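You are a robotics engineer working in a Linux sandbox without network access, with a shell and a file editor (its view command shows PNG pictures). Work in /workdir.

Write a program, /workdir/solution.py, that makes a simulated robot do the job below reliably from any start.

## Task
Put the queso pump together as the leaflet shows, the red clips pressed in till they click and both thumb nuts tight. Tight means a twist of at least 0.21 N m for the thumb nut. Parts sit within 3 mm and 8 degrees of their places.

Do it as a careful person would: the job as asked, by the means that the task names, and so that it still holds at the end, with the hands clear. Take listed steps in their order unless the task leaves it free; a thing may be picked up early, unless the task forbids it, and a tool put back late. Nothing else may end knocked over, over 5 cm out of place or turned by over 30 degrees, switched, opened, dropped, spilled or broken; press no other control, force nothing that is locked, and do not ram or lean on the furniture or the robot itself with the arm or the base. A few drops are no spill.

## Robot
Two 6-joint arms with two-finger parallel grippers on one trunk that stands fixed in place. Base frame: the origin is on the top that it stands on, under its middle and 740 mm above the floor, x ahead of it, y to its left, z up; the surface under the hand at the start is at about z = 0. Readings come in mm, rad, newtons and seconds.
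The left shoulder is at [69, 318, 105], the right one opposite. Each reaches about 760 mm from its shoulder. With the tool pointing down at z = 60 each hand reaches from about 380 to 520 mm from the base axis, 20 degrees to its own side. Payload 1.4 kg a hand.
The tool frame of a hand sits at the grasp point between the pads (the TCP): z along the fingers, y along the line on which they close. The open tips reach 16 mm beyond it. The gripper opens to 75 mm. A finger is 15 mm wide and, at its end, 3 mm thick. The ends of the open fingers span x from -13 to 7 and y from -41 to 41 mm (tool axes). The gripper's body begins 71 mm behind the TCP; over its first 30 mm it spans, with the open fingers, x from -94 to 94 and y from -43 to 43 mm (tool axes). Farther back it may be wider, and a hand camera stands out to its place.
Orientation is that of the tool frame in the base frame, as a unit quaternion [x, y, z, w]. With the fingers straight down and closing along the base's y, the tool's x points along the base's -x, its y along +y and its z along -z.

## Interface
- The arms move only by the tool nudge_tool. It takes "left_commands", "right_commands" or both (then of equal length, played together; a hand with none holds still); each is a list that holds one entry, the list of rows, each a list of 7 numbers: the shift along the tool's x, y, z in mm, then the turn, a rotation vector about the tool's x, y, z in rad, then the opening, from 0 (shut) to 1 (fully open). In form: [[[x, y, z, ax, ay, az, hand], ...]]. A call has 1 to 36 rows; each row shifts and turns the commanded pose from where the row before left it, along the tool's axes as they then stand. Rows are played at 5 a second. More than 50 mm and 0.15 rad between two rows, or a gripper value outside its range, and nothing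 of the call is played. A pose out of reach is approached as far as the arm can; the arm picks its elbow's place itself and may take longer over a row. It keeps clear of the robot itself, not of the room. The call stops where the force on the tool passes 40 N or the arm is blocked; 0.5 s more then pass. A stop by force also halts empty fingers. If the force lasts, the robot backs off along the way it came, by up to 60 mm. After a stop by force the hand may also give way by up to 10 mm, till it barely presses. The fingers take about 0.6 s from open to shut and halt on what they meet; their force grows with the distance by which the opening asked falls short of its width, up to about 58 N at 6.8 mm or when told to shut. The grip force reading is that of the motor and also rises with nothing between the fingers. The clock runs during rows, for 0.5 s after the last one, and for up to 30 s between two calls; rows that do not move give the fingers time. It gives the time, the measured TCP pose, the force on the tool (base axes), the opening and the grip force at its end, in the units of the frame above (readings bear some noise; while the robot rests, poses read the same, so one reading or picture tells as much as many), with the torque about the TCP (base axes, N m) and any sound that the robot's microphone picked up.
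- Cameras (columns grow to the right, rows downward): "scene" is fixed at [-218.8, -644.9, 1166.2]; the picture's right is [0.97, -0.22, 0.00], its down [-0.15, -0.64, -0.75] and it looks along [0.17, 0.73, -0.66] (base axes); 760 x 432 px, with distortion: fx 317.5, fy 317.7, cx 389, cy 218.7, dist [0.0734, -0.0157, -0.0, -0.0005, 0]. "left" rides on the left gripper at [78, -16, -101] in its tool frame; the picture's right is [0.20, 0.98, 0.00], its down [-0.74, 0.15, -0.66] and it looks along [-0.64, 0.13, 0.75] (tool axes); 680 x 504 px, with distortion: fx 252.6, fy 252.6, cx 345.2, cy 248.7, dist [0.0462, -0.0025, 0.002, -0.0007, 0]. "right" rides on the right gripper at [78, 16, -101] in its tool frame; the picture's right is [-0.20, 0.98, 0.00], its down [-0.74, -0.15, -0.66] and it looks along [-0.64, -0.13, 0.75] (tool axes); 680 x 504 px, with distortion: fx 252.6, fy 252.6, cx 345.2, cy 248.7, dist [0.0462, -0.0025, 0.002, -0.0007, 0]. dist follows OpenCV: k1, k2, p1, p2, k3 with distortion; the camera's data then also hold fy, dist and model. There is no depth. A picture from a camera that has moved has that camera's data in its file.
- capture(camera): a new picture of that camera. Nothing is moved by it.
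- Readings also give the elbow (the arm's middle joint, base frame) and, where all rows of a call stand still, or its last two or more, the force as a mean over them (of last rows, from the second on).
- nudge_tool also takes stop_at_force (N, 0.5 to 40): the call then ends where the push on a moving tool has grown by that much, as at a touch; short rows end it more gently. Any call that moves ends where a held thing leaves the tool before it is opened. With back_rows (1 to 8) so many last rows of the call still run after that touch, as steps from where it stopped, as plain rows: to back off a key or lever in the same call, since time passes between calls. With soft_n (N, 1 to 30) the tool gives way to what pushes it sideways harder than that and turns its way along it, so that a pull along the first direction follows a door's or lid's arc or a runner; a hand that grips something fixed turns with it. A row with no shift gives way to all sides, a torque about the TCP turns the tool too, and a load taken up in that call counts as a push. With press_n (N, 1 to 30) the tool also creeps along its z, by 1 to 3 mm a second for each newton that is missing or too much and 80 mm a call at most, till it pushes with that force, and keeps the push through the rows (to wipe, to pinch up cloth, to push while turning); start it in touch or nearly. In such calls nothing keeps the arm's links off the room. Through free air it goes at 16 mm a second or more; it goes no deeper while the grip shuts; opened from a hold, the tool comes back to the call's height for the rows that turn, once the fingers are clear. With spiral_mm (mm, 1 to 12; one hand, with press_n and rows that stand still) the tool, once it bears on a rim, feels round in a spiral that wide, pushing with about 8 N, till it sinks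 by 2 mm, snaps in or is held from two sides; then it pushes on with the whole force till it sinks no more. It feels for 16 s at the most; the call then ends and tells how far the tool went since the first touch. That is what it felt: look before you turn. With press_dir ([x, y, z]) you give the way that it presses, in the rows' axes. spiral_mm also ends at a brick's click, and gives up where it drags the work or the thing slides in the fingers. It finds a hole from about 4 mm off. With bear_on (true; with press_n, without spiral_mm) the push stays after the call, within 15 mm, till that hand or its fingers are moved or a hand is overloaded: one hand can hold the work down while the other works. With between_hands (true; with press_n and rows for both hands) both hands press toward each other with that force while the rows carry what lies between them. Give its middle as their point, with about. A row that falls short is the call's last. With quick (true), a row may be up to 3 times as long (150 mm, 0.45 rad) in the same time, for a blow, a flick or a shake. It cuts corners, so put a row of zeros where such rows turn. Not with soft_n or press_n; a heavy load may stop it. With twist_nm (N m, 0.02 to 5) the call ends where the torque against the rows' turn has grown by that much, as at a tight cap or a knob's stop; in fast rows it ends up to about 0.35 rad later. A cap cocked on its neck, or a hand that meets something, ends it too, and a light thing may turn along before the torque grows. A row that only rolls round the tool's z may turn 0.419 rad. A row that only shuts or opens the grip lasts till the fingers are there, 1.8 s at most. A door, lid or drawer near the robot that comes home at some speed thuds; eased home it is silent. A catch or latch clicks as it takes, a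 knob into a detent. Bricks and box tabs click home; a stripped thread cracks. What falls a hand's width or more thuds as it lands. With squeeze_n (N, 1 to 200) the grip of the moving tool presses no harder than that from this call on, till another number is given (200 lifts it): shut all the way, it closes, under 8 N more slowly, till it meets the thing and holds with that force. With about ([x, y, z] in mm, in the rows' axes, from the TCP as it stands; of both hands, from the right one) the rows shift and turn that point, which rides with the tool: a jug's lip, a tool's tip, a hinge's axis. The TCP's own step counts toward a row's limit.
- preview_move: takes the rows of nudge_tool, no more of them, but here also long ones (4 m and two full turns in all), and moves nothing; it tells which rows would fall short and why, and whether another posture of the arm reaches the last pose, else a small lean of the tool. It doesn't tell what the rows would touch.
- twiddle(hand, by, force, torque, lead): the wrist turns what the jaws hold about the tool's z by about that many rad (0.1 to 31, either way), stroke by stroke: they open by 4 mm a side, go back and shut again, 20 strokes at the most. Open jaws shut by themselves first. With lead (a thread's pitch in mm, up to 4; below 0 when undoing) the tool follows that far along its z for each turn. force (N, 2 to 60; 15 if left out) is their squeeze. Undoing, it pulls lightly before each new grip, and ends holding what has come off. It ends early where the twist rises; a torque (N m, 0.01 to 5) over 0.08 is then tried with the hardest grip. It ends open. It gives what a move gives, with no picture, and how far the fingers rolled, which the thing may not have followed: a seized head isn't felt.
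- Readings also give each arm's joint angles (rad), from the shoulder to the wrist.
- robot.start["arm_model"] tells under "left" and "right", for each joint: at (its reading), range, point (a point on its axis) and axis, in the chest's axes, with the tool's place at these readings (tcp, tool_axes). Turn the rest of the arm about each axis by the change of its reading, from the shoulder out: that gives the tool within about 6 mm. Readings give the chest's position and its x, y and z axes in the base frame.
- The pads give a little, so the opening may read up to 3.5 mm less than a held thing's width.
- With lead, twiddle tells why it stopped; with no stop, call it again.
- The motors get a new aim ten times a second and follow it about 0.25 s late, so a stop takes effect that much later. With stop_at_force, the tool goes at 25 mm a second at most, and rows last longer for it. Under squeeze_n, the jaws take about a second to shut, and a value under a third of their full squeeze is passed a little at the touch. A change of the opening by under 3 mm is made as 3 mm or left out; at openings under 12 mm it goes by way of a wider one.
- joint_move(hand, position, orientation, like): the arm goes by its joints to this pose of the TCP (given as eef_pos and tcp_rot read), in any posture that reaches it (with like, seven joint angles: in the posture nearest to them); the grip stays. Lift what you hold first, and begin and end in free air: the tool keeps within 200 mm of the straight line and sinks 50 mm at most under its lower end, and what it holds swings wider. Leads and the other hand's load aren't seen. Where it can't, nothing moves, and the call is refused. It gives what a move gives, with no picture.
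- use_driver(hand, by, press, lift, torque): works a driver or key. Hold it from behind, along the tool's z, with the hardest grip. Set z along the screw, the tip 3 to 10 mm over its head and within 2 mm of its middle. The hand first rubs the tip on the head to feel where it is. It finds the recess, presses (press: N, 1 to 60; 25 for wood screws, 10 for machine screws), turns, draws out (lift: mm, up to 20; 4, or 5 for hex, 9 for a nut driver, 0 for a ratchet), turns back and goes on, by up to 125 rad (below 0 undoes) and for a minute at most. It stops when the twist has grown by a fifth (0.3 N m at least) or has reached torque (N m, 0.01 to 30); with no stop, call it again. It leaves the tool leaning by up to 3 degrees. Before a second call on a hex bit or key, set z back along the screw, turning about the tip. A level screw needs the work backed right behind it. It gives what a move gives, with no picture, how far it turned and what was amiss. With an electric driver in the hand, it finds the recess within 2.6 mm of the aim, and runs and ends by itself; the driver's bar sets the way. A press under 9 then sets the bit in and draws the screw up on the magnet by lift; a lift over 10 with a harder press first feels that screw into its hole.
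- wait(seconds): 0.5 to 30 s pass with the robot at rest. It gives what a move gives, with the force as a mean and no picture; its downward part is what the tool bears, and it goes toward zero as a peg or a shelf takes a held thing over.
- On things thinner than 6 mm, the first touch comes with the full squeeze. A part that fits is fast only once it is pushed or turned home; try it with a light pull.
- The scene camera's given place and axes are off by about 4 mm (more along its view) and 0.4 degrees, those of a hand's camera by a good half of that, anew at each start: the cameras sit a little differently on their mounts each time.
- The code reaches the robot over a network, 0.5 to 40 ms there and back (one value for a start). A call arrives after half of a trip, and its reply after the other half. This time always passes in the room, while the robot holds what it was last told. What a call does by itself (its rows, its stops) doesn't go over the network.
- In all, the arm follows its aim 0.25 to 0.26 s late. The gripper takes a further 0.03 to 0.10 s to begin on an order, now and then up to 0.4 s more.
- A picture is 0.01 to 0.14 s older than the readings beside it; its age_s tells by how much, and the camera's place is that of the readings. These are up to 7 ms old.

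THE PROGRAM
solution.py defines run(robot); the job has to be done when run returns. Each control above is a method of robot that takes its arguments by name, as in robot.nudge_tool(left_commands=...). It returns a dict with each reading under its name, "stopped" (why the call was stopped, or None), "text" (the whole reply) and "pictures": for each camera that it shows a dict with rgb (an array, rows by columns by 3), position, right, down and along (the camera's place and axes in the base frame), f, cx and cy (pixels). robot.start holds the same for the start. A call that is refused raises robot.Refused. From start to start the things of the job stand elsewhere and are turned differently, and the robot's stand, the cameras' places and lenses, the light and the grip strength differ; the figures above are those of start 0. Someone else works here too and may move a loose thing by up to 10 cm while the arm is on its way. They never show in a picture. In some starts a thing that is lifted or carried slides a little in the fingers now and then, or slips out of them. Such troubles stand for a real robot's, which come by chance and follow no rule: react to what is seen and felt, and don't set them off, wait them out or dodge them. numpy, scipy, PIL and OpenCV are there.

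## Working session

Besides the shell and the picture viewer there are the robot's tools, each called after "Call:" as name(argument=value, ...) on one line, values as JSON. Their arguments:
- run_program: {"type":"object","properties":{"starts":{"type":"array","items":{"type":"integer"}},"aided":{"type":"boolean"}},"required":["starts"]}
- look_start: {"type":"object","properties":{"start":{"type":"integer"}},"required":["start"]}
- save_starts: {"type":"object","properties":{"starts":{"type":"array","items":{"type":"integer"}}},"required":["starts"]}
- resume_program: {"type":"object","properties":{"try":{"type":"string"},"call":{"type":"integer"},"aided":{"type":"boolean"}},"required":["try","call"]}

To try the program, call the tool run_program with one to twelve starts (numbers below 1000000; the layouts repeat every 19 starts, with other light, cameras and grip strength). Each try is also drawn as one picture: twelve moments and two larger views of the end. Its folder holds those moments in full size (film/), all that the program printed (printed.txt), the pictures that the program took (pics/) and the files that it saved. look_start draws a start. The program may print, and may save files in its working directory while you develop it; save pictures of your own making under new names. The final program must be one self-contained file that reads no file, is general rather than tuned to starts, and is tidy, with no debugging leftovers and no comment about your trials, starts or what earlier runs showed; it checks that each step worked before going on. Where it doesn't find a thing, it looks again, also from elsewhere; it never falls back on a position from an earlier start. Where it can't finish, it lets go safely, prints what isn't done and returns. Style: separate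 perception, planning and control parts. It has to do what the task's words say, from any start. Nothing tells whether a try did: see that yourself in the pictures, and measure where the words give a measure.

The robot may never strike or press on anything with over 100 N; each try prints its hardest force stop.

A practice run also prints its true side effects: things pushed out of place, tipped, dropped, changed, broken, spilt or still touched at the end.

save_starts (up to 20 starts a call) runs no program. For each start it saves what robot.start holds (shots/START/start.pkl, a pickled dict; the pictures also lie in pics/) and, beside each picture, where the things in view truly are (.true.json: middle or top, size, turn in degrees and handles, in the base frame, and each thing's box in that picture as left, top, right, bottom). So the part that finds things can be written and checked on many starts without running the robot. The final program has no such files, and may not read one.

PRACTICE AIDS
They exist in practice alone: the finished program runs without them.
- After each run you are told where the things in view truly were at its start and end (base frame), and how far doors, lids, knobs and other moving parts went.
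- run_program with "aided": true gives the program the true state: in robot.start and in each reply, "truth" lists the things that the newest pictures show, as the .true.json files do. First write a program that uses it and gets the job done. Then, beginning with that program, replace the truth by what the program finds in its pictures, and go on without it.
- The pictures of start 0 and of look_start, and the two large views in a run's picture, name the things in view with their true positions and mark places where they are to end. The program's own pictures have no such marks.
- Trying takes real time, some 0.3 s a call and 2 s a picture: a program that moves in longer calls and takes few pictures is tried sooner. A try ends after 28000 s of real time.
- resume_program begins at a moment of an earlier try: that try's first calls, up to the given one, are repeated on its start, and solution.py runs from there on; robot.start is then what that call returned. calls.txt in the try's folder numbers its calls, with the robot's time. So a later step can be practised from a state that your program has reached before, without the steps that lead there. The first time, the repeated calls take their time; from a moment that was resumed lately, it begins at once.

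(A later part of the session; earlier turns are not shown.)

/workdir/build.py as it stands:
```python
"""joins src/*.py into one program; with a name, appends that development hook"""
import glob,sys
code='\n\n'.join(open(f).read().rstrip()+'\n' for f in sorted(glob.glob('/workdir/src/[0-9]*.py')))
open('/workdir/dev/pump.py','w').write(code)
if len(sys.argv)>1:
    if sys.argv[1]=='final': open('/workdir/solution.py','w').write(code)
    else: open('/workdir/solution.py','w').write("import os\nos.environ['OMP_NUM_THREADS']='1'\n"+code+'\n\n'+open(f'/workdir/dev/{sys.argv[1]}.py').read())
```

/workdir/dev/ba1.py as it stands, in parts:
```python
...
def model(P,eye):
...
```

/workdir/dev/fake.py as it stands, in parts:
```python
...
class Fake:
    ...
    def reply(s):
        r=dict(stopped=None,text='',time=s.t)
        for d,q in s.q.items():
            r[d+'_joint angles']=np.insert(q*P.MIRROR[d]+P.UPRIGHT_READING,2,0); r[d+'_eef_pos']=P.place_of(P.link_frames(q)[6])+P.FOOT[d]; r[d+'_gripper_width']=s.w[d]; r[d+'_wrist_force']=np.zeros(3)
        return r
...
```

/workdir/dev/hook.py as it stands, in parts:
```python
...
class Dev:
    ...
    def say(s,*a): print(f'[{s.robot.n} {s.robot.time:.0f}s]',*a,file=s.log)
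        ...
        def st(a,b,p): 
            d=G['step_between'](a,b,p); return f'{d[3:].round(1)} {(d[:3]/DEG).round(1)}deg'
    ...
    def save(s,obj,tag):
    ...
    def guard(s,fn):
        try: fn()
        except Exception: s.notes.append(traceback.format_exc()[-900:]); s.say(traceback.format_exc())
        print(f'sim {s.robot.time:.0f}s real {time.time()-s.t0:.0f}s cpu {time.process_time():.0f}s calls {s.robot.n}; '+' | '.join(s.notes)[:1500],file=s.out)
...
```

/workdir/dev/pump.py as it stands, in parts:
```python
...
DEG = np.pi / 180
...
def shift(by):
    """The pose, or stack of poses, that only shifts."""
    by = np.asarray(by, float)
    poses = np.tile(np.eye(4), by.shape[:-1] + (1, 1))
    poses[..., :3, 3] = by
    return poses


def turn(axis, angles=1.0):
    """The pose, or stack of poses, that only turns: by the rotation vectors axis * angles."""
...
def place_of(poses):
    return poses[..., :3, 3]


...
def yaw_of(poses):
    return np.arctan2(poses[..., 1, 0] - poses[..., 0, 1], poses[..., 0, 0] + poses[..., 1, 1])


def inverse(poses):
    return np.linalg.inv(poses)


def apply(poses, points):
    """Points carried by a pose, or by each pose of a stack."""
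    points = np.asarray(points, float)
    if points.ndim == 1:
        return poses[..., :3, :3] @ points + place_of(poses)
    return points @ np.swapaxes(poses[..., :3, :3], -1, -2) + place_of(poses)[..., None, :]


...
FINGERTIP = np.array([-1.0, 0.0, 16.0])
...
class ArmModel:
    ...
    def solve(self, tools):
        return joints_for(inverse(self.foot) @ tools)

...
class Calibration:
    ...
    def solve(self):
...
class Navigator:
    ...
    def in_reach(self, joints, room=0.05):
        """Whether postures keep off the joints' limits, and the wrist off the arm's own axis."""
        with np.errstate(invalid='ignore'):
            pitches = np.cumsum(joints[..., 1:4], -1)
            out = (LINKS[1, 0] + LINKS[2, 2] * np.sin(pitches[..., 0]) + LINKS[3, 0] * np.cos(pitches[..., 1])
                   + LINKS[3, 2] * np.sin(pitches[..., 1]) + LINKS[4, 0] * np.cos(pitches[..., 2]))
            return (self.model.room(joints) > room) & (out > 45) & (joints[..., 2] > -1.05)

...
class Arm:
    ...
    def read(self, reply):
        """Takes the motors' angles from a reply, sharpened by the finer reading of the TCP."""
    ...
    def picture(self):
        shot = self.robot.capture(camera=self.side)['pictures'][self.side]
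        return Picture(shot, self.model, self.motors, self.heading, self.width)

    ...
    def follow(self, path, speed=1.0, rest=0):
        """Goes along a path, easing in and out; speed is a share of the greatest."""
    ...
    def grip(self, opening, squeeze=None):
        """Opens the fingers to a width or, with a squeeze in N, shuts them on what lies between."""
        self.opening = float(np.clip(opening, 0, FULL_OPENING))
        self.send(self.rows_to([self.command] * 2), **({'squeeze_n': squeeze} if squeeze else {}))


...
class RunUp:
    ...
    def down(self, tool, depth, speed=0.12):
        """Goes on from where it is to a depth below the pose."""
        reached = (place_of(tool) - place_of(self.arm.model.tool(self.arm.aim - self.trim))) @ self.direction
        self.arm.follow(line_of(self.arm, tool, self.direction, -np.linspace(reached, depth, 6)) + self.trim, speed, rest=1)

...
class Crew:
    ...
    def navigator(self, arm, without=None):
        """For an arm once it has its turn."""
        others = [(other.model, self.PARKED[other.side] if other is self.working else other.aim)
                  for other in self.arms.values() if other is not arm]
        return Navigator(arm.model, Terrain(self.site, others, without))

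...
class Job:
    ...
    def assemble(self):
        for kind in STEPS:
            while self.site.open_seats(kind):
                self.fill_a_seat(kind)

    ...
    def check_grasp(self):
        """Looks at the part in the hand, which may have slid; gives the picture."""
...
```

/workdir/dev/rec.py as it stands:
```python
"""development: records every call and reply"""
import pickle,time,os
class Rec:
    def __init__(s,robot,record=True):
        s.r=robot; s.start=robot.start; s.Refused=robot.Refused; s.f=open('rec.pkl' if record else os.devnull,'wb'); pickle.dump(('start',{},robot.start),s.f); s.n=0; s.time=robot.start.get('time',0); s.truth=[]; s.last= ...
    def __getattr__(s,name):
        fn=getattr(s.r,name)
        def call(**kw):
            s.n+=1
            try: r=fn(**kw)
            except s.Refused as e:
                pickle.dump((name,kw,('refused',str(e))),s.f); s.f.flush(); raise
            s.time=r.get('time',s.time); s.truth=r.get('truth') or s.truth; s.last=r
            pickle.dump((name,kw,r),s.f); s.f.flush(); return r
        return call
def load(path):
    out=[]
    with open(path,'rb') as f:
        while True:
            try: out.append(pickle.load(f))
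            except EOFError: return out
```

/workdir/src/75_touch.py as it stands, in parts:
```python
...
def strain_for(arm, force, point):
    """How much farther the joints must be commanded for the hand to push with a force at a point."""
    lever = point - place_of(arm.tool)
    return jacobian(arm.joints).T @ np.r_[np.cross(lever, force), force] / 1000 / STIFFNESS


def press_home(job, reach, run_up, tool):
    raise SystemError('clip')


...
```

View /workdir/v.png

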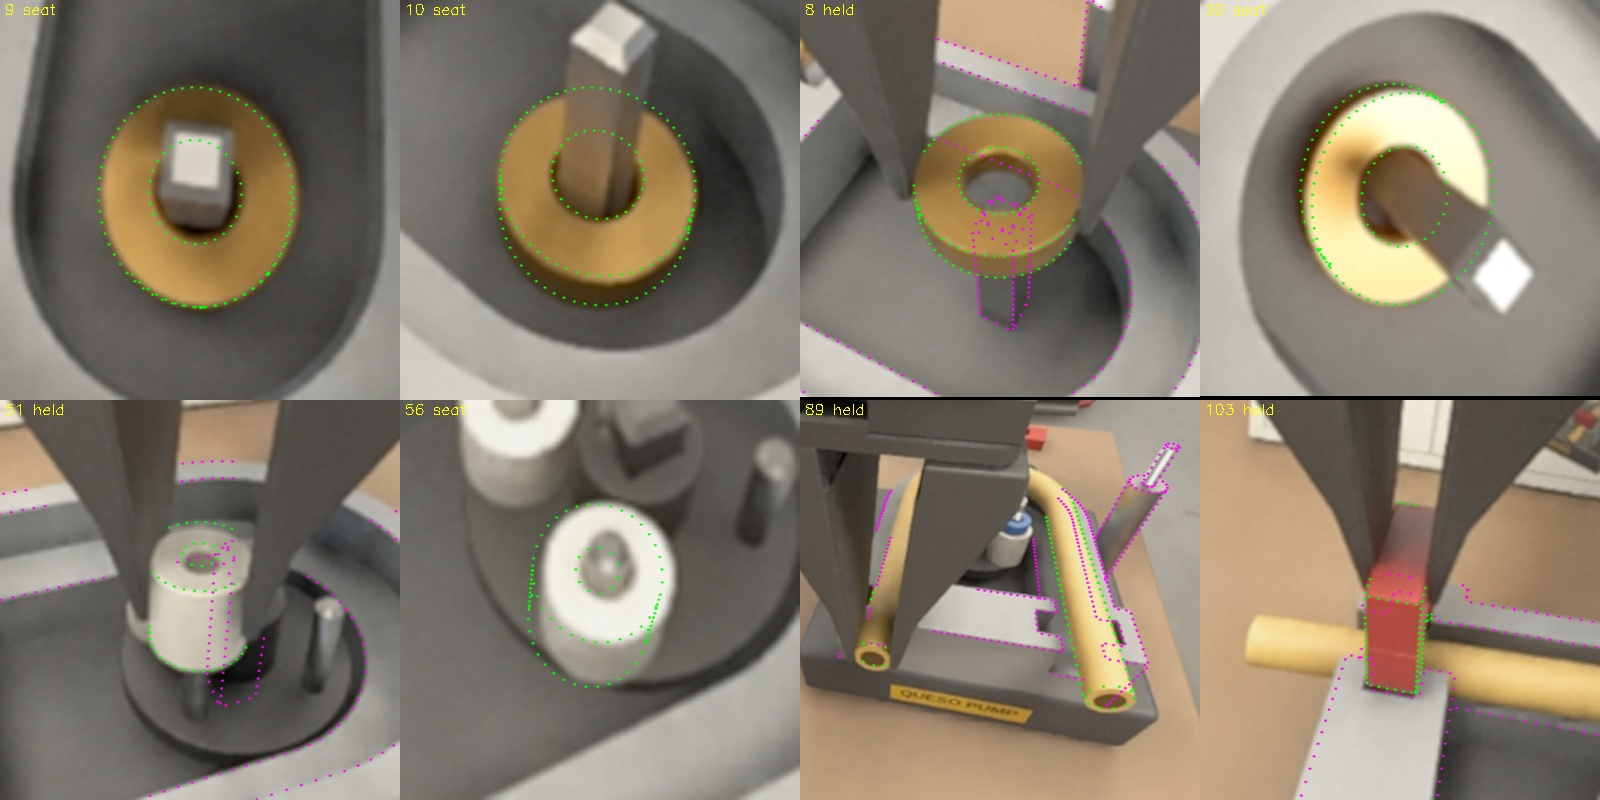

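```bash
cd /workdir && python3 - <<'E'
import re
s=open('src/75_touch.py').read()
s=s[:s.index('\n\ndef press_home')]
open('src/75_touch.py','w').write(s)
E
cat > dev/h_clip.py <<'E'
import sys; sys.path.insert(0,'/workdir/dev')
import hook
def press_home(job, reach, run_up, tool):
    arm=job.crew.held.arm; base=arm.aim.copy(); point=apply(job.crew.held.pose,(0,0,15))
    for f in range(5,46,4):
        arm.follow([base+strain_for(arm,-f*run_up.direction,point)],0.1,rest=1)
        extra=[l for l in arm.reply['text'].split('\n') if not l.startswith(('left_','right_','chest','time','left joints','truth'))]
        DEV.say('push',f,DEV.st(tool,arm.tool,FINGERTIP),arm.force,arm.width,[e[:100] for e in extra])
        if 'click' in arm.reply['text']: break
    job.check_grasp()
    arm.follow([base],0.1,rest=1)
def screw_on(job, reach, run_up, tool):
    DEV.save((job,reach,run_up,tool),'nutdown'); raise SystemError
def run(robot):
    global DEV
    DEV=dev=hook.Dev(globals(),robot)
    def go():
        job=dev.job=dev.load('/workdir/runs/010_start6/ck_0417_picked_clip.pkl')
        job.assemble()
    dev.guard(go)
E
python3 build.py h_clip; python3 - <<'E'
import sys; sys.path.insert(0,'/workdir/dev')
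import rec
last={}
for i,(n,kw,r) in enumerate(rec.load('/workdir/runs/010_start6/rec.pkl')):
    if n=='capture' and i in (69,72,146,175,212,219,225,248,286,318,356,363,369,390,422):
        print(i,[(t['name'].split()[-1],t['centre'],t['tilt']) for t in r['truth'] if 'centre' in t and t['centre'][2]>45 and t['name'].split()[-1] not in('housing','leaflet')])
E
```

```text
72 [('bush', [305.0, 341.0, 57.0], 0)]
146 [('bush', [305.0, 341.0, 57.0], 0)]
175 [('bush', [305.0, 341.0, 57.0], 0), ('rotor', [304.0, 341.0, 78.0], 0)]
212 [('bush', [305.0, 341.0, 57.0], 0), ('rotor', [304.0, 341.0, 78.0], 0), ('roller', [319.0, 356.0, 77.0], 0)]
225 [('bush', [305.0, 341.0, 57.0], 0), ('rotor', [304.0, 341.0, 78.0], 0), ('roller', [285.0, 357.0, 108.0], 3), ('roller', [319.0, 356.0, 77.0], 0)]
248 [('bush', [305.0, 341.0, 57.0], 0), ('rotor', [304.0, 341.0, 78.0], 0), ('roller', [287.0, 353.0, 77.0], 0), ('roller', [316.0, 358.0, 77.0], 0)]
286 [('bush', [305.0, 341.0, 57.0], 0), ('rotor', [304.0, 341.0, 78.0], 0), ('roller', [287.0, 354.0, 77.0], 0), ('roller', [317.0, 357.0, 77.0], 0), ('roller', [320.0, 328.0, 77.0], 0)]
318 [('bush', [305.0, 341.0, 57.0], 0), ('rotor', [304.0, 341.0, 78.0], 0), ('roller', [287.0, 354.0, 77.0], 0), ('roller', [291.0, 325.0, 77.0], 0), ('roller', [316.0, 357.0, 77.0], 0), ('roller', [320.0, 328.0, 77.0], 0)]
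356 [('bush', [305.0, 341.0, 57.0], 0), ('rotor', [304.0, 341.0, 78.0], 0), ('roller', [287.0, 354.0, 77.0], 0), ('roller', [290.0, 325.0, 77.0], 0), ('roller', [316.0, 358.0, 77.0], 0), ('roller', [320.0, 328.0, 77.0], 0), ('retainer', [304.0, 341.0, 97.0], 0)]
369 [('bush', [305.0, 341.0, 57.0], 0), ('rotor', [304.0, 341.0, 78.0], 0), ('roller', [287.0, 354.0, 77.0], 0), ('roller', [290.0, 325.0, 77.0], 0), ('roller', [316.0, 358.0, 77.0], 0), ('roller', [320.0, 328.0, 77.0], 0), ('retainer', [304.0, 341.0, 97.0], 0), ('tube', [301.0, 377.0, 92.0], 2)]
390 [('bush', [305.0, 341.0, 57.0], 0), ('rotor', [304.0, 341.0, 78.0], 0), ('roller', [287.0, 354.0, 77.0], 0), ('roller', [290.0, 325.0, 77.0], 0), ('roller', [316.0, 358.0, 77.0], 0), ('roller', [320.0, 328.0, 77.0], 0), ('retainer', [304.0, 341.0, 97.0], 0), ('tube', [301.0, 377.0, 77.0], 0)]
422 [('bush', [305.0, 341.0, 57.0], 0), ('rotor', [304.0, 341.0, 78.0], 0), ('roller', [287.0, 354.0, 77.0], 0), ('roller', [290.0, 325.0, 77.0], 0), ('roller', [316.0, 358.0, 77.0], 0), ('roller', [320.0, 328.0, 77.0], 0), ('retainer', [304.0, 341.0, 97.0], 0), ('tube', [301.0, 377.0, 77.0], 0), ('clip', [336.0, 420.0, 105.0], 2)]
```

Call:
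resume_program(try="010_start6", call=417, aided=true)

```text
start 6: the program ran to its end; ended at 961 s after 170 calls; force stops 0; side effects: queso nut0 is still touched; picture: runs/011_start6/film.png
truly, at the start (base frame, mm): pump housing middle [303.0, 352.0, 70.0], turned -176.0 degrees; bronze bush middle [176.0, 614.0, 17.0], turned -18.0 degrees; black rotor middle [282.0, 496.0, 29.0], turned 72.0 degrees; white roller middle [175.0, 527.0, 22.0], turned 174.0 degrees; white roller middle [285.0, 646.0, 22.0], turned -143.0 degrees; white roller middle [194.0, 66.0, 22.0], turned 164.0 degrees; white roller middle [193.0, 140.0, 22.0], turned -36.0 degrees; blue retainer middle [207.0, 684.0, 21.0], turned 43.0 degrees; pump tube middle [421.0, 572.0, 19.0], turned 0.0 degrees; clear cover middle [362.0, 51.0, 35.0], turned -85.0 degrees; red tube clip middle [129.0, 423.0, 6.0], turned -130.0 degrees; red tube clip middle [262.0, 76.0, 18.0], turned -95.0 degrees; thumb nut middle [271.0, 174.0, 21.0], turned -74.0 degrees; thumb nut middle [440.0, 262.0, 21.0], turned 64.0 degrees; brown prep board middle [436.0, 350.0, 6.0], turned -90.0 degrees; queso pump leaflet middle [603.0, 350.0, 145.0], turned -90.0 degrees
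truly, at the end (base frame, mm): pump housing middle [303.0, 352.0, 70.0], turned -176.0 degrees; black rotor middle [304.0, 341.0, 78.0], turned 7.0 degrees; white roller middle [290.0, 325.0, 77.0], turned -153.0 degrees; white roller middle [316.0, 358.0, 77.0], turned -82.0 degrees; white roller middle [320.0, 328.0, 77.0], turned -51.0 degrees; blue retainer middle [304.0, 341.0, 97.0], turned 5.0 degrees; pump tube middle [301.0, 377.0, 77.0], turned -175.0 degrees; clear cover middle [303.0, 341.0, 110.0], turned -176.0 degrees; red tube clip middle [259.0, 416.0, 87.0], turned 5.0 degrees; red tube clip middle [338.0, 422.0, 87.0], turned 4.0 degrees; thumb nut middle [376.0, 346.0, 130.0], turned -36.0 degrees; thumb nut middle [440.0, 262.0, 21.0], turned 64.0 degrees; brown prep board middle [436.0, 350.0, 6.0], turned -90.0 degrees; loose red shirt middle [272.0, -147.0, 44.0], its own corners (two of the hem, then the upper outer ends) [[177.0, -157.0, 5.0], [282.0, -128.0, 2.0], [192.0, -277.0, 12.0], [202.0, -88.0, 1.0]], the middle of its top edge [383.0, -180.0, 5.0], 12% lying open; queso pump leaflet middle [603.0, 350.0, 145.0], turned -90.0 degrees; shirt board middle [352.0, -280.0, -324.0], turned -90.0 degrees
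sim 962s real 485s cpu 15s calls 587; Traceback (most recent call last):
  File "/workdir/dev/hook.py", line 62, in guard
    try: fn()
         ~~^^
  File "solution.py", line 2397, in go
    job.assemble()
    ~~~~~~~~~~~~^^
  File "solution.py", line 2163, in assemble
    self.fill_a_seat(kind)
    ~~~~~~~~~~~~~~~~^^^^^^
  File "/workdir/dev/hook.py", line 27, in w
    r=fn(*a,**k)
  File "solution.py", line 2171, in fill_a_seat
    self.deliver()
    ~~~~~~~~~~~~^^
  File "solution.py", line 2277, in deliver
    self.put_in(reach)
    ~~~~~~~~~~~^^^^^^^
  File "solution.py", line 2336, in put_in
    screw_on(self, reach, run_up, tool)
    ~~~~~~~~^^^^^^^^^^^^^^^^^^^^^^^^^^^
  File "solution.py", line 2391, in screw_on
    DEV.save((job,reach,run_up,tool),'nutdown'); raise SystemError
                                                 ^^^^^^^^^^^^^^^^^
SystemError
```

```bash
cd /workdir && cat runs/011_start6/log.txt | grep -v 'run ()' | grep -v '  housing' | awk '/follow_held/{c++; if(c>2) next} /choose|push/{c=0} {print}' | cut -c1-190 | head -90; ls runs/011_start6; tail -3 runs/011_start6/calls.txt
```

```text
[418 696s]  follow_held 0.77/196 0.79/192 [-0.1  0.   0.1] [-0.1 -0.1 -0.1]deg w 11.2 ov1
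[418 696s] places 2 left cost 0.2 seat 0 w 12/26 at [322. 420. 109.] lean 9
[422 704s]  follow_held 0.84/193 0.79/204 [ 0.  -0.  -0.2] [0.4 0.3 0.2]deg w 11.2 ov2
[433 721s]   run (11.5,) tip miss [  0.6   0.2 -12.4] [ 0.2 -0.1 -0.1]deg F [2.4 0.1 0.7]
[434 722s]   run (21.5,) tip miss [  0.9   0.3 -20.3] [ 0.2 -0.5 -0.3]deg F [ 0.4 -0.5  2.7]
[435 724s] push 5 [  0.8  -0.6 -21.1] [ 0.1 -0.4 -0.4]deg [-0.6  0.2  7.1] 11.2 []
[436 726s] push 9 [  0.7  -0.9 -21.9] [ 0.1 -0.3 -0.5]deg [-0.9 -0.4  9.5] 11.2 []
[437 727s]   reply None {'heard': 'snap'}
[437 727s] push 13 [  1.   -0.8 -23.1] [-0.1 -0.2 -0.5]deg [ 0.6 -0.3 16.2] 11.2 ['heard: snap']
[438 729s] push 17 [  0.5  -0.1 -23.7] [-0.1 -0.1 -0.3]deg [ 0.3  0.1 17.8] 11.2 []
[439 731s] push 21 [  0.5  -0.1 -24. ] [-0.1 -0.2 -0.4]deg [ 0.3  0.3 21. ] 11.2 []
[440 733s] push 25 [ -0.7  -0.1 -26. ] [-0.3  0.2 -0.3]deg [-1.2 -0.7 23.5] 11.2 []
[441 734s] push 29 [ -1.   -1.2 -29. ] [-0.5  0.8 -0.5]deg [ 0.3 -0.5 26.8] 11.2 []
[442 736s] push 33 [ -1.2  -0.9 -29.4] [-0.6  0.8 -0.4]deg [-0.9  0.3 28.5] 11.2 []
[443 737s] push 37 [ -0.9  -1.8 -30.1] [-0.6  0.9 -0.6]deg [ 0.4  0.1 33.1] 11.2 []
[444 739s] push 41 [ -1.4  -1.  -31.8] [-0.6  0.9 -0.4]deg [-0.7  0.2 32.6] 11.2 []
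[445 740s] push 45 [ -1.5  -1.2 -33.8] [-0.8  1.1 -0.3]deg [ 0.1 -0.2 35.7] 11.2 []
[446 740s]  follow_held 0.58/89 0.49/396 [16.9 -8.1 -4.8] [-1.3 36.8 -0.3]deg w 11.2 ov6
[453 754s]  at seat clip 0.81/498 [ 0.7  1.1 -1.6] [0.2 0.3 0.3]deg ['ov7', 'ov8']
[453 754s] DONE clip
[456 754s] choose clip left cost 11.5 seat 0 w 33/45 at [120. 428.  19.] lean 20
[458 759s]  follow_part clip True 0.89/356 0.87/356 [117.  423.7   4.9] tilt 90 ov9
[459 759s] choose clip left cost 7.7 seat 0 w 32/44 at [104. 435.  19.] lean 40
[461 764s]  follow_part clip True 0.86/700 0.84/701 [116.2 424.7   5. ] tilt 90 ov10
[462 764s] choose clip left cost 7.4 seat 0 w 32/44 at [103. 436.  19.] lean 40
[466 772s]  land miss [0.4 1.6 0.4]
[468 774s]  first_held 0.87/362 [ 0.2 -0.1  0.2] [ 0.2  1.4 -0.2]deg w 31.0 ov11
[470 776s]  follow_held 0.88/362 0.89/362 [ 0.1 -0.  -0.1] [ 0.1  0.3 -0.1]deg w 31.0 ov12
[470 776s] places 25 left cost 4.9 seat None w 32/46 at [260. 570.  46.] lean 52
[472 785s]  follow_held 0.80/359 0.91/359 [-1.1  0.3  2.6] [-0.   1.9 -0.2]deg w 31.0 ov13
[475 790s] choose clip left cost 0.7 seat 0 w 12/26 at [270. 568.  49.] lean 11
[477 795s]  follow_part clip True 0.86/293 0.81/296 [269.4 570.   28. ] tilt 0 ov14
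[477 795s] choose clip left cost 0.4 seat 0 w 12/26 at [270. 567.  49.] lean 10
[481 802s]  land miss [ 0.5 -0.6 -1.2]
[483 803s]  first_held 0.89/186 [-2.3  0.2  0.4] [-0.7 -0.6  0.2]deg w 11.2 ov15
[485 805s]  follow_held 0.79/186 0.81/179 [-0.1  0.1  0.2] [-0.2 -0.2 -0.3]deg w 11.2 ov16
[485 805s] places 1 left cost 0.2 seat 1 w 12/26 at [241. 416. 108.] lean 9
[490 812s]  follow_held 0.79/186 0.73/192 [-0.1 -0.1 -0.1] [0.4 0.2 0.2]deg w 11.2 ov17
[501 829s]   run (11.5,) tip miss [  0.4   0.3 -11.7] [ 0.  -0.3 -0.2]deg F [1.3 0.  0.5]
[502 831s]   run (21.5,) tip miss [  0.4   0.5 -19.9] [-0.  -0.3 -0.1]deg F [1.1 0.6 2.9]
[503 832s] push 5 [ -0.1   0.6 -20.8] [-0.2 -0.3 -0.2]deg [-0.4 -0.1  8.7] 11.2 []
[504 834s] push 9 [ -0.1   0.5 -21.2] [-0.2 -0.2 -0.2]deg [ 0.  -0.4 12.3] 11.2 []
[505 836s] push 13 [ -0.1   0.2 -21.6] [-0.1 -0.1 -0.4]deg [ 0.6 -1.8 16.2] 11.2 []
[506 837s]   reply None {'heard': 'snap'}
[506 837s] push 17 [ -0.4   0.6 -22.9] [-0.4 -0.1 -0.1]deg [ 0.7  0.3 19.5] 11.2 ['heard: snap']
[507 839s] push 21 [ -0.1   0.2 -23.9] [-0.4  0.1 -0.2]deg [ 0.2  0.4 22.3] 11.2 []
[508 840s] push 25 [ -1.3  -1.2 -26.6] [-0.8  0.7 -0.4]deg [ 0.7  0.4 23.7] 11.2 []
[509 842s] push 29 [ -1.3  -1.2 -27.2] [-0.9  0.8 -0.3]deg [-1.7  0.  26. ] 11.2 []
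[510 843s] push 33 [ -1.8  -0.7 -27.5] [-0.9  0.9 -0.2]deg [-0.4  0.  29.2] 11.2 []
[511 845s] push 37 [ -1.9  -1.  -28.1] [-0.9  0.9 -0.2]deg [ 0.6  0.1 32.9] 11.2 []
[512 846s] push 41 [ -1.9  -1.2 -29.7] [-0.9  1.  -0.3]deg [-0.4 -0.4 33.5] 11.2 []
[513 848s] push 45 [ -2.7  -0.3 -30.2] [-1.   1.1 -0.1]deg [-0.7 -0.5 37.5] 11.2 []
[514 848s]  follow_held 0.54/96 0.48/73 [-4.8  0.4 -7.4] [  0.7 -52.4  -1.5]deg w 11.2 ov21
[521 860s]  at seat clip 0.83/504 [ 0.6  1.2 -1.7] [0.3 0.5 0.7]deg ['ov22', 'ov23']
[521 860s] DONE clip
[521 860s] choose cover left cost 4.0 seat 0 w 47/61 at [346.  51.  62.] lean 10
[523 864s]  follow_part cover True 0.62/1593 0.62/1596 [350.4  51.6  34.9] tilt 0 ov24
[523 864s] choose cover left cost 3.7 seat 0 w 47/61 at [347.  51.  60.] lean 10
[527 871s]  land miss [ 0.1 -0.9  1. ]
[529 873s]  first_held 0.49/1882 [-0.5  0.  -0.5] [-0.  -0.1  0. ]deg w 47.5 ov25
[531 874s]  follow_held 0.41/1802 0.40/1888 [-0.2  1.9 -0.3] [ 0.6 -0.2 -0.6]deg w 47.5 ov26
[531 874s] places 25 left cost 3.5 seat None w 47/61 at [204.  74.  60.] lean 10
[534 880s]  follow_held 0.37/1808 0.48/1769 [-0.7 -1.3  2.9] [-0.3 -2.8  0.3]deg w 47.5 ov27
[538 886s] choose cover left cost 0.8 seat 0 w 11/25 at [201.  69.  63.] lean 10
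[540 890s]  follow_part cover True 0.89/1038 0.89/1038 [203.2  68.7  36.8] tilt 1 ov28
[541 890s] choose cover left cost 0.5 seat 0 w 11/25 at [201.  70.  62.] lean 10
[545 897s]  land miss [0.2 0.1 0.1]
[547 898s]  first_held 0.78/1166 [ 0.5 -0.2  0.5] [ 0.2 -0.2 -0.8]deg w 11.5 ov29
[549 900s]  follow_held 0.77/1166 0.77/1166 [ 0. -0.  0.] [-0.  -0.   0.1]deg w 11.5 ov30
[549 900s] places 1 left cost 0.3 seat 0 w 11/25 at [289. 341. 135.] lean 10
[553 906s]  follow_held 0.83/1166 0.83/1166 [-0.1  0.  -0. ] [-0.1  0.1  0. ]deg w 11.5 ov31
[558 916s]   run (11.5,) tip miss [ -0.9   0.4 -12.8] [-0.1 -0.3 -0.1]deg F [ 0.5 -0.5 -0.7]
[559 918s]   run (23.5,) tip miss [ -0.5   0.5 -20.3] [-0.1 -0.5 -0.1]deg F [ 2.9 -0.4  3.8]
[565 926s]  at seat cover 0.65/2051 [-0.6  0.6 -1.8] [-0.2 -0.8  0.2]deg ['ov33', 'ov34']
[565 926s] DONE cover
[565 926s] choose nut left cost 0.7 seat 0 w 30/44 at [257. 175.  34.] lean 10
[567 932s]  follow_part nut True 0.94/259 0.94/259 [259.1 172.   20.8] tilt 0 ov35
[567 932s] choose nut left cost 0.5 seat 0 w 30/44 at [257. 174.  34.] lean 10
[571 939s]  land miss [ 0.9  1.1 -1.1]
[573 940s]  first_held 0.90/216 [-0.2  0.1 -1.2] [ 0.1 -0.6 -0.1]deg w 28.8 ov36
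[575 942s]  follow_held 0.91/199 0.91/199 [-0.1  0.   0.1] [-0.  -0.1  0. ]deg w 28.4 ov37
[575 942s] places 20 left cost 0.3 seat 0 w 30/44 at [360. 346. 136.] lean 9
[579 948s]  follow_held 0.87/199 0.87/199 [-0.2  0.   0.2] [-0.1 -0.   0. ]deg w 28.4 ov38
[587 962s]   run (11.5,) tip miss [  1.2   0.5 -11.1] [-0.1 -0.5 -0.2]deg F [ 2.4 -1.8  0.6]
[587 962s] Traceback (most recent call last):
  File "/workdir/dev/hook.py", line 62, in guard
    try: fn()
         ~~^^
  File "solution.py", line 2397, in go
    job.assemble()
calls.txt
ck_0453_clip.pkl
ck_0469_picked_clip.pkl
ck_0484_picked_clip.pkl
ck_0521_clip.pkl
ck_0530_picked_cover.pkl
ck_0548_picked_cover.pkl
ck_0565_cover.pkl
ck_0574_picked_nut.pkl
ck_0587_nutdown.pkl
film
film.png
log.txt
ov
pics
printed.txt
rec.pkl
solution.py
585 956.3 s capture
586 957.8 s nudge_tool
587 961.5 s nudge_tool
```

```bash
cd /workdir && cat > dev/h_nut.py <<'E'
import sys; sys.path.insert(0,'/workdir/dev')
import hook
def run(robot):
    dev=hook.Dev(globals(),robot)
    def go():
        job,reach,run_up,tool=dev.load('/workdir/runs/011_start6/ck_0587_nutdown.pkl'); dev.job=job
        held=job.crew.held; arm=held.arm; side=arm.side
        def note(tag):
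            t=[t for t in dev.robot.truth if 'nut' in t['name'] and t['centre'][2]>60]
            r=arm.reply
            dev.say(tag,'tool',dev.st(tool,arm.tool,FINGERTIP),'F',arm.force,'T',r[side+'_torque'],'w',arm.width,[(a['centre'],a['yaw'],a['tilt'],{k:v for k,v in a.items() if k not in('name','centre','size','yaw','tilt','foot_top_z','box')}) for a in t],r.get('heard'))
        arm.picture()
        for d in (14,17,20,23):
            run_up.down(tool,d); note(f'down {d}')
            if arm.force[2]>4: break
        nut=shift(place_of(held.pose))@turn(Z,yaw_of(held.pose)); hold=inverse(nut)@arm.tool
        angles=np.arange(-180,181,5)*DEG
        ok=job.crew.navigator(arm).in_reach(arm.model.solve(nut@turn(Z,angles)@hold))
        dev.say('range',angles[ok]/DEG)
        lo,hi=max(angles[ok].min(),-.8),min(angles[ok].max(),.8)
        z=0
        def path(a,b,z0,z1): return arm.model.solve(nut@shift(np.outer(np.linspace(z0,z1,12),Z))@turn(Z,np.linspace(a,b,12))@hold)
        at=0
        for k in range(22):
            arm.follow(path(at,lo,z-1.5,z-2),0.6,rest=1); note(f'stroke {k}')
            z=(inverse(nut)@arm.tool@inverse(hold))[2,3] if k%3==2 else z
            if abs(arm.reply[side+'_torque'][2])>0.45: break
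            arm.grip(40); arm.follow(path(lo,hi,z,z),0.8,rest=1); arm.grip(0,20); at=hi
            if k%4==0: arm.picture(); note('regrip')
        dev.save((job,nut,hold,z,lo,hi),'tight')
    dev.guard(go)
E
python3 build.py h_nut
```

```text
(no output)
```

Call:
resume_program(try="011_start6", call=587, aided=true)

```text
start 6: the program ran to its end; ended at 1247 s after 96 calls; force stops 0; side effects: queso cover is still touched; queso nut0 is still touched; picture: runs/012_start6/film.png
truly, at the start (base frame, mm): pump housing middle [303.0, 352.0, 70.0], turned -176.0 degrees; bronze bush middle [176.0, 614.0, 17.0], turned -18.0 degrees; black rotor middle [282.0, 496.0, 29.0], turned 72.0 degrees; white roller middle [175.0, 527.0, 22.0], turned 174.0 degrees; white roller middle [285.0, 646.0, 22.0], turned -143.0 degrees; white roller middle [194.0, 66.0, 22.0], turned 164.0 degrees; white roller middle [193.0, 140.0, 22.0], turned -36.0 degrees; blue retainer middle [207.0, 684.0, 21.0], turned 43.0 degrees; pump tube middle [421.0, 572.0, 19.0], turned 0.0 degrees; clear cover middle [362.0, 51.0, 35.0], turned -85.0 degrees; red tube clip middle [129.0, 423.0, 6.0], turned -130.0 degrees; red tube clip middle [262.0, 76.0, 18.0], turned -95.0 degrees; thumb nut middle [271.0, 174.0, 21.0], turned -74.0 degrees; thumb nut middle [440.0, 262.0, 21.0], turned 64.0 degrees; brown prep board middle [436.0, 350.0, 6.0], turned -90.0 degrees; queso pump leaflet middle [603.0, 350.0, 145.0], turned -90.0 degrees
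truly, at the end (base frame, mm): pump housing middle [303.0, 352.0, 70.0], turned -176.0 degrees; black rotor middle [304.0, 341.0, 78.0], turned 6.0 degrees; white roller middle [287.0, 354.0, 77.0], turned 80.0 degrees; white roller middle [290.0, 325.0, 77.0], turned -153.0 degrees; white roller middle [317.0, 357.0, 77.0], turned -82.0 degrees; white roller middle [320.0, 328.0, 77.0], turned -51.0 degrees; blue retainer middle [304.0, 341.0, 97.0], turned 5.0 degrees; pump tube middle [302.0, 377.0, 77.0], turned -175.0 degrees; clear cover middle [303.0, 341.0, 110.0], turned -175.0 degrees; red tube clip middle [259.0, 416.0, 87.0], turned 5.0 degrees; red tube clip middle [338.0, 422.0, 87.0], turned 4.0 degrees; thumb nut middle [376.0, 346.0, 125.0], turned -170.0 degrees; thumb nut middle [440.0, 262.0, 21.0], turned 64.0 degrees; brown prep board middle [436.0, 350.0, 6.0], turned -90.0 degrees; loose red shirt middle [272.0, -147.0, 44.0], its own corners (two of the hem, then the upper outer ends) [[177.0, -157.0, 5.0], [282.0, -128.0, 2.0], [192.0, -277.0, 12.0], [202.0, -88.0, 1.0]], the middle of its top edge [383.0, -180.0, 5.0], 12% lying open; queso pump leaflet middle [603.0, 350.0, 145.0], turned -90.0 degrees
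sim 1247s real 1062s cpu 2s calls 683;
```

```bash
cd /workdir && cut -c1-200 runs/012_start6/log.txt | grep -v '  run'
```

```text
[589 964s] down 14 tool [  2.1   0.2 -10.1] [-0.1 -1.2  0.1]deg F [3.2 0.7 4.1] T [-0.14, 0.09, 0.04] w 28.4 [([376.0, 346.0, 130.0], -36.0, 0, {})] None
[589 964s] range [-100.  -95.  -90.  -85.  -80.  -75.  -70.  -65.  -60.  -55.  -50.  -45.  -40.  -35.  -30.  -25.  -20.  -15.  -10.   -5.    0.    5.   10.   15.   20.   25.   30.   35.   40.   45.   
   65.   70.   75.   80.   85.   90.   95.  100.  105.  110.  115.]
[590 967s] stroke 0 tool [  1.6  -1.9 -10.9] [ -0.6  -1.6 -45.7]deg F [-2.7 -0.9  0.1] T [0.03, 0.07, 0.06] w 28.4 [([376.0, 346.0, 130.0], -82.0, 0, {})] None
[594 974s] regrip tool [ -0.9  -0.3 -13.8] [ 0.7 -0.5 46.3]deg F [ 1.3 -0.6 -0.2] T [0.02, -0.05, 0.03] w 28.8 [([376.0, 346.0, 130.0], -82.0, 0, {})] None
[595 980s] stroke 1 tool [ -0.7  -0.4 -14.7] [ -0.4  -0.2 -45.7]deg F [-1.   0.7 -0.3] T [0.07, -0.24, 0.0] w 28.8 [([376.0, 346.0, 130.0], -174.0, 0, {})] None
[599 993s] stroke 2 tool [  0.2  -1.6 -14.7] [ -0.4  -0.5 -45.6]deg F [-2.3  1.  -0.3] T [0.02, -0.1, 0.06] w 28.4 [([376.0, 346.0, 129.0], 95.0, 0, {})] None
[603 1006s] stroke 3 tool [ -1.3   0.2 -19.1] [ -0.4  -0.2 -45.7]deg F [-0.8  0.4  0.1] T [0.07, -0.09, 0.02] w 28.8 [([376.0, 346.0, 129.0], 3.0, 0, {})] None
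[607 1019s] stroke 4 tool [ -0.8  -1.  -19.4] [ -0.1  -0.3 -45.5]deg F [-2.5  2.1 -0.1] T [-0.04, -0.07, 0.03] w 28.8 [([376.0, 346.0, 129.0], -87.0, 0, {})] None
[611 1026s] regrip tool [ -0.2   0.2 -17.7] [ 0.8 -0.8 46.5]deg F [ 1.2 -1.2  0.5] T [0.05, 0.04, -0.02] w 28.8 [([376.0, 346.0, 129.0], -87.0, 0, {})] None
[612 1032s] stroke 5 tool [  0.1  -1.6 -18.7] [ -0.2  -0.7 -45.4]deg F [-2.2  1.5 -0.3] T [-0.05, -0.04, 0.04] w 28.8 [([376.0, 346.0, 129.0], -178.0, 0, {})] None
[616 1045s] stroke 6 tool [ -1.1  -0.7 -22.4] [ -0.   -0.3 -45.6]deg F [-2.6  1.2 -0.3] T [0.05, -0.05, -0.01] w 28.8 [([376.0, 346.0, 128.0], 92.0, 0, {})] None
[620 1058s] stroke 7 tool [ -1.5  -0.  -22.4] [ -0.1  -0.3 -45.8]deg F [-2.2  0.9 -0.1] T [0.15, -0.16, 0.03] w 28.8 [([376.0, 346.0, 128.0], 1.0, 0, {})] None
[624 1071s] stroke 8 tool [ -2.3   0.2 -22.3] [  0.2  -0.  -45.2]deg F [-1.6  2.3  0. ] T [-0.12, -0.06, 0.02] w 28.8 [([376.0, 346.0, 128.0], -89.0, 0, {})] None
[628 1079s] regrip tool [  1.6   1.4 -21.8] [ 1.5 -2.2 45.9]deg F [ 0.1 -0.3  0.6] T [0.0, -0.03, -0.06] w 28.8 [([376.0, 346.0, 128.0], -89.0, 0, {})] None
[629 1084s] stroke 9 tool [  2.2  -3.6 -22.5] [  0.   -1.7 -45.4]deg F [-1.6  1.3  2.3] T [-0.16, 0.06, 0.08] w 28.8 [([376.0, 346.0, 128.0], -178.0, 0, {})] None
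[633 1097s] stroke 10 tool [  3.5  -4.7 -22.2] [ -0.   -2.  -45.5]deg F [-0.6  0.4  1.1] T [-0.18, 0.0, 0.07] w 28.4 [([376.0, 346.0, 127.0], 92.0, 0, {})] None
[637 1110s] stroke 11 tool [  4.8  -5.9 -22.4] [ -0.2  -2.4 -45.4]deg F [-1.8 -0.1  0.5] T [-0.1, -0.06, 0.05] w 28.4 [([376.0, 346.0, 127.0], 3.0, 0, {})] None
[641 1124s] stroke 12 tool [  1.8  -3.4 -22.6] [ -0.2  -1.8 -45.3]deg F [-4.1 -1.7 -0.1] T [0.11, -0.13, 0.09] w 28.8 [([376.0, 346.0, 127.0], -87.0, 0, {})] None
[645 1131s] regrip tool [  1.9   1.2 -21.8] [ 1.7 -2.3 46.1]deg F [0.3 0.8 0.6] T [-0.01, -0.06, -0.04] w 28.4 [([376.0, 346.0, 127.0], -86.0, 0, {})] None
[646 1137s] stroke 13 tool [  2.3  -4.1 -22.4] [  0.2  -1.7 -45.6]deg F [-1.   1.8  1.1] T [-0.22, -0.02, 0.12] w 28.4 [([376.0, 346.0, 127.0], -177.0, 0, {})] None
[650 1150s] stroke 14 tool [ -1.   -1.  -22.3] [  0.7  -0.5 -45.5]deg F [-1.7  1.1  1.7] T [-0.04, 0.01, -0.01] w 28.8 [([376.0, 346.0, 126.0], 93.0, 0, {})] None
[654 1163s] stroke 15 tool [  1.   -3.1 -22.3] [  0.4  -1.2 -45.3]deg F [-1.9  2.   0.8] T [-0.27, 0.09, 0.07] w 28.8 [([376.0, 346.0, 126.0], 3.0, 0, {})] None
[658 1176s] stroke 16 tool [ -1.6  -0.7 -22.5] [  0.9  -0.5 -45.2]deg F [-2.2  3.9  0. ] T [-0.31, 0.09, 0.02] w 28.8 [([376.0, 346.0, 126.0], -87.0, 0, {})] None
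[662 1183s] regrip tool [ -1.7  -2.7 -21.9] [ 1.5 -1.4 46.1]deg F [0.3 0.  0.8] T [-0.04, -0.04, -0.03] w 28.8 [([376.0, 346.0, 126.0], -85.0, 0, {})] None
[663 1188s] stroke 17 tool [ -1.4  -0.8 -22.5] [  0.8  -0.8 -45.1]deg F [-1.3  2.1  1. ] T [-0.14, 0.04, 0.1] w 28.8 [([376.0, 346.0, 126.0], -176.0, 0, {})] None
[667 1201s] stroke 18 tool [ -2.1  -0.6 -22.5] [  0.9  -0.3 -45.1]deg F [-1.5  3.8  1.1] T [-0.14, 0.03, 0.1] w 28.8 [([376.0, 346.0, 125.0], 95.0, 0, {})] None
[671 1214s] stroke 19 tool [ -0.2  -2.1 -22.1] [  0.9  -0.8 -45.8]deg F [-1.1  2.8  1. ] T [0.04, -0.13, 0.07] w 28.8 [([376.0, 346.0, 125.0], 5.0, 0, {})] None
[675 1227s] stroke 20 tool [ -4.1   1.2 -22.4] [  1.5   0.3 -45.6]deg F [-3.7  2.5 -0.7] T [-0.02, -0.13, 0.03] w 28.8 [([376.0, 346.0, 125.0], -84.0, 0, {})] None
[679 1234s] regrip tool [ -2.7  -4.6 -21.7] [ 1.3 -1.2 45.9]deg F [-1.3  0.1  0.2] T [-0.03, 0.0, -0.09] w 28.8 [([376.0, 346.0, 125.0], -82.0, 0, {})] None
[680 1240s] stroke 21 tool [ -3.1   0.5 -22.4] [  1.5   0.2 -45.8]deg F [-2.9  3.   0. ] T [-0.03, -0.08, 0.07] w 28.8 [([376.0, 346.0, 125.0], -174.0, 0, {})] None
```

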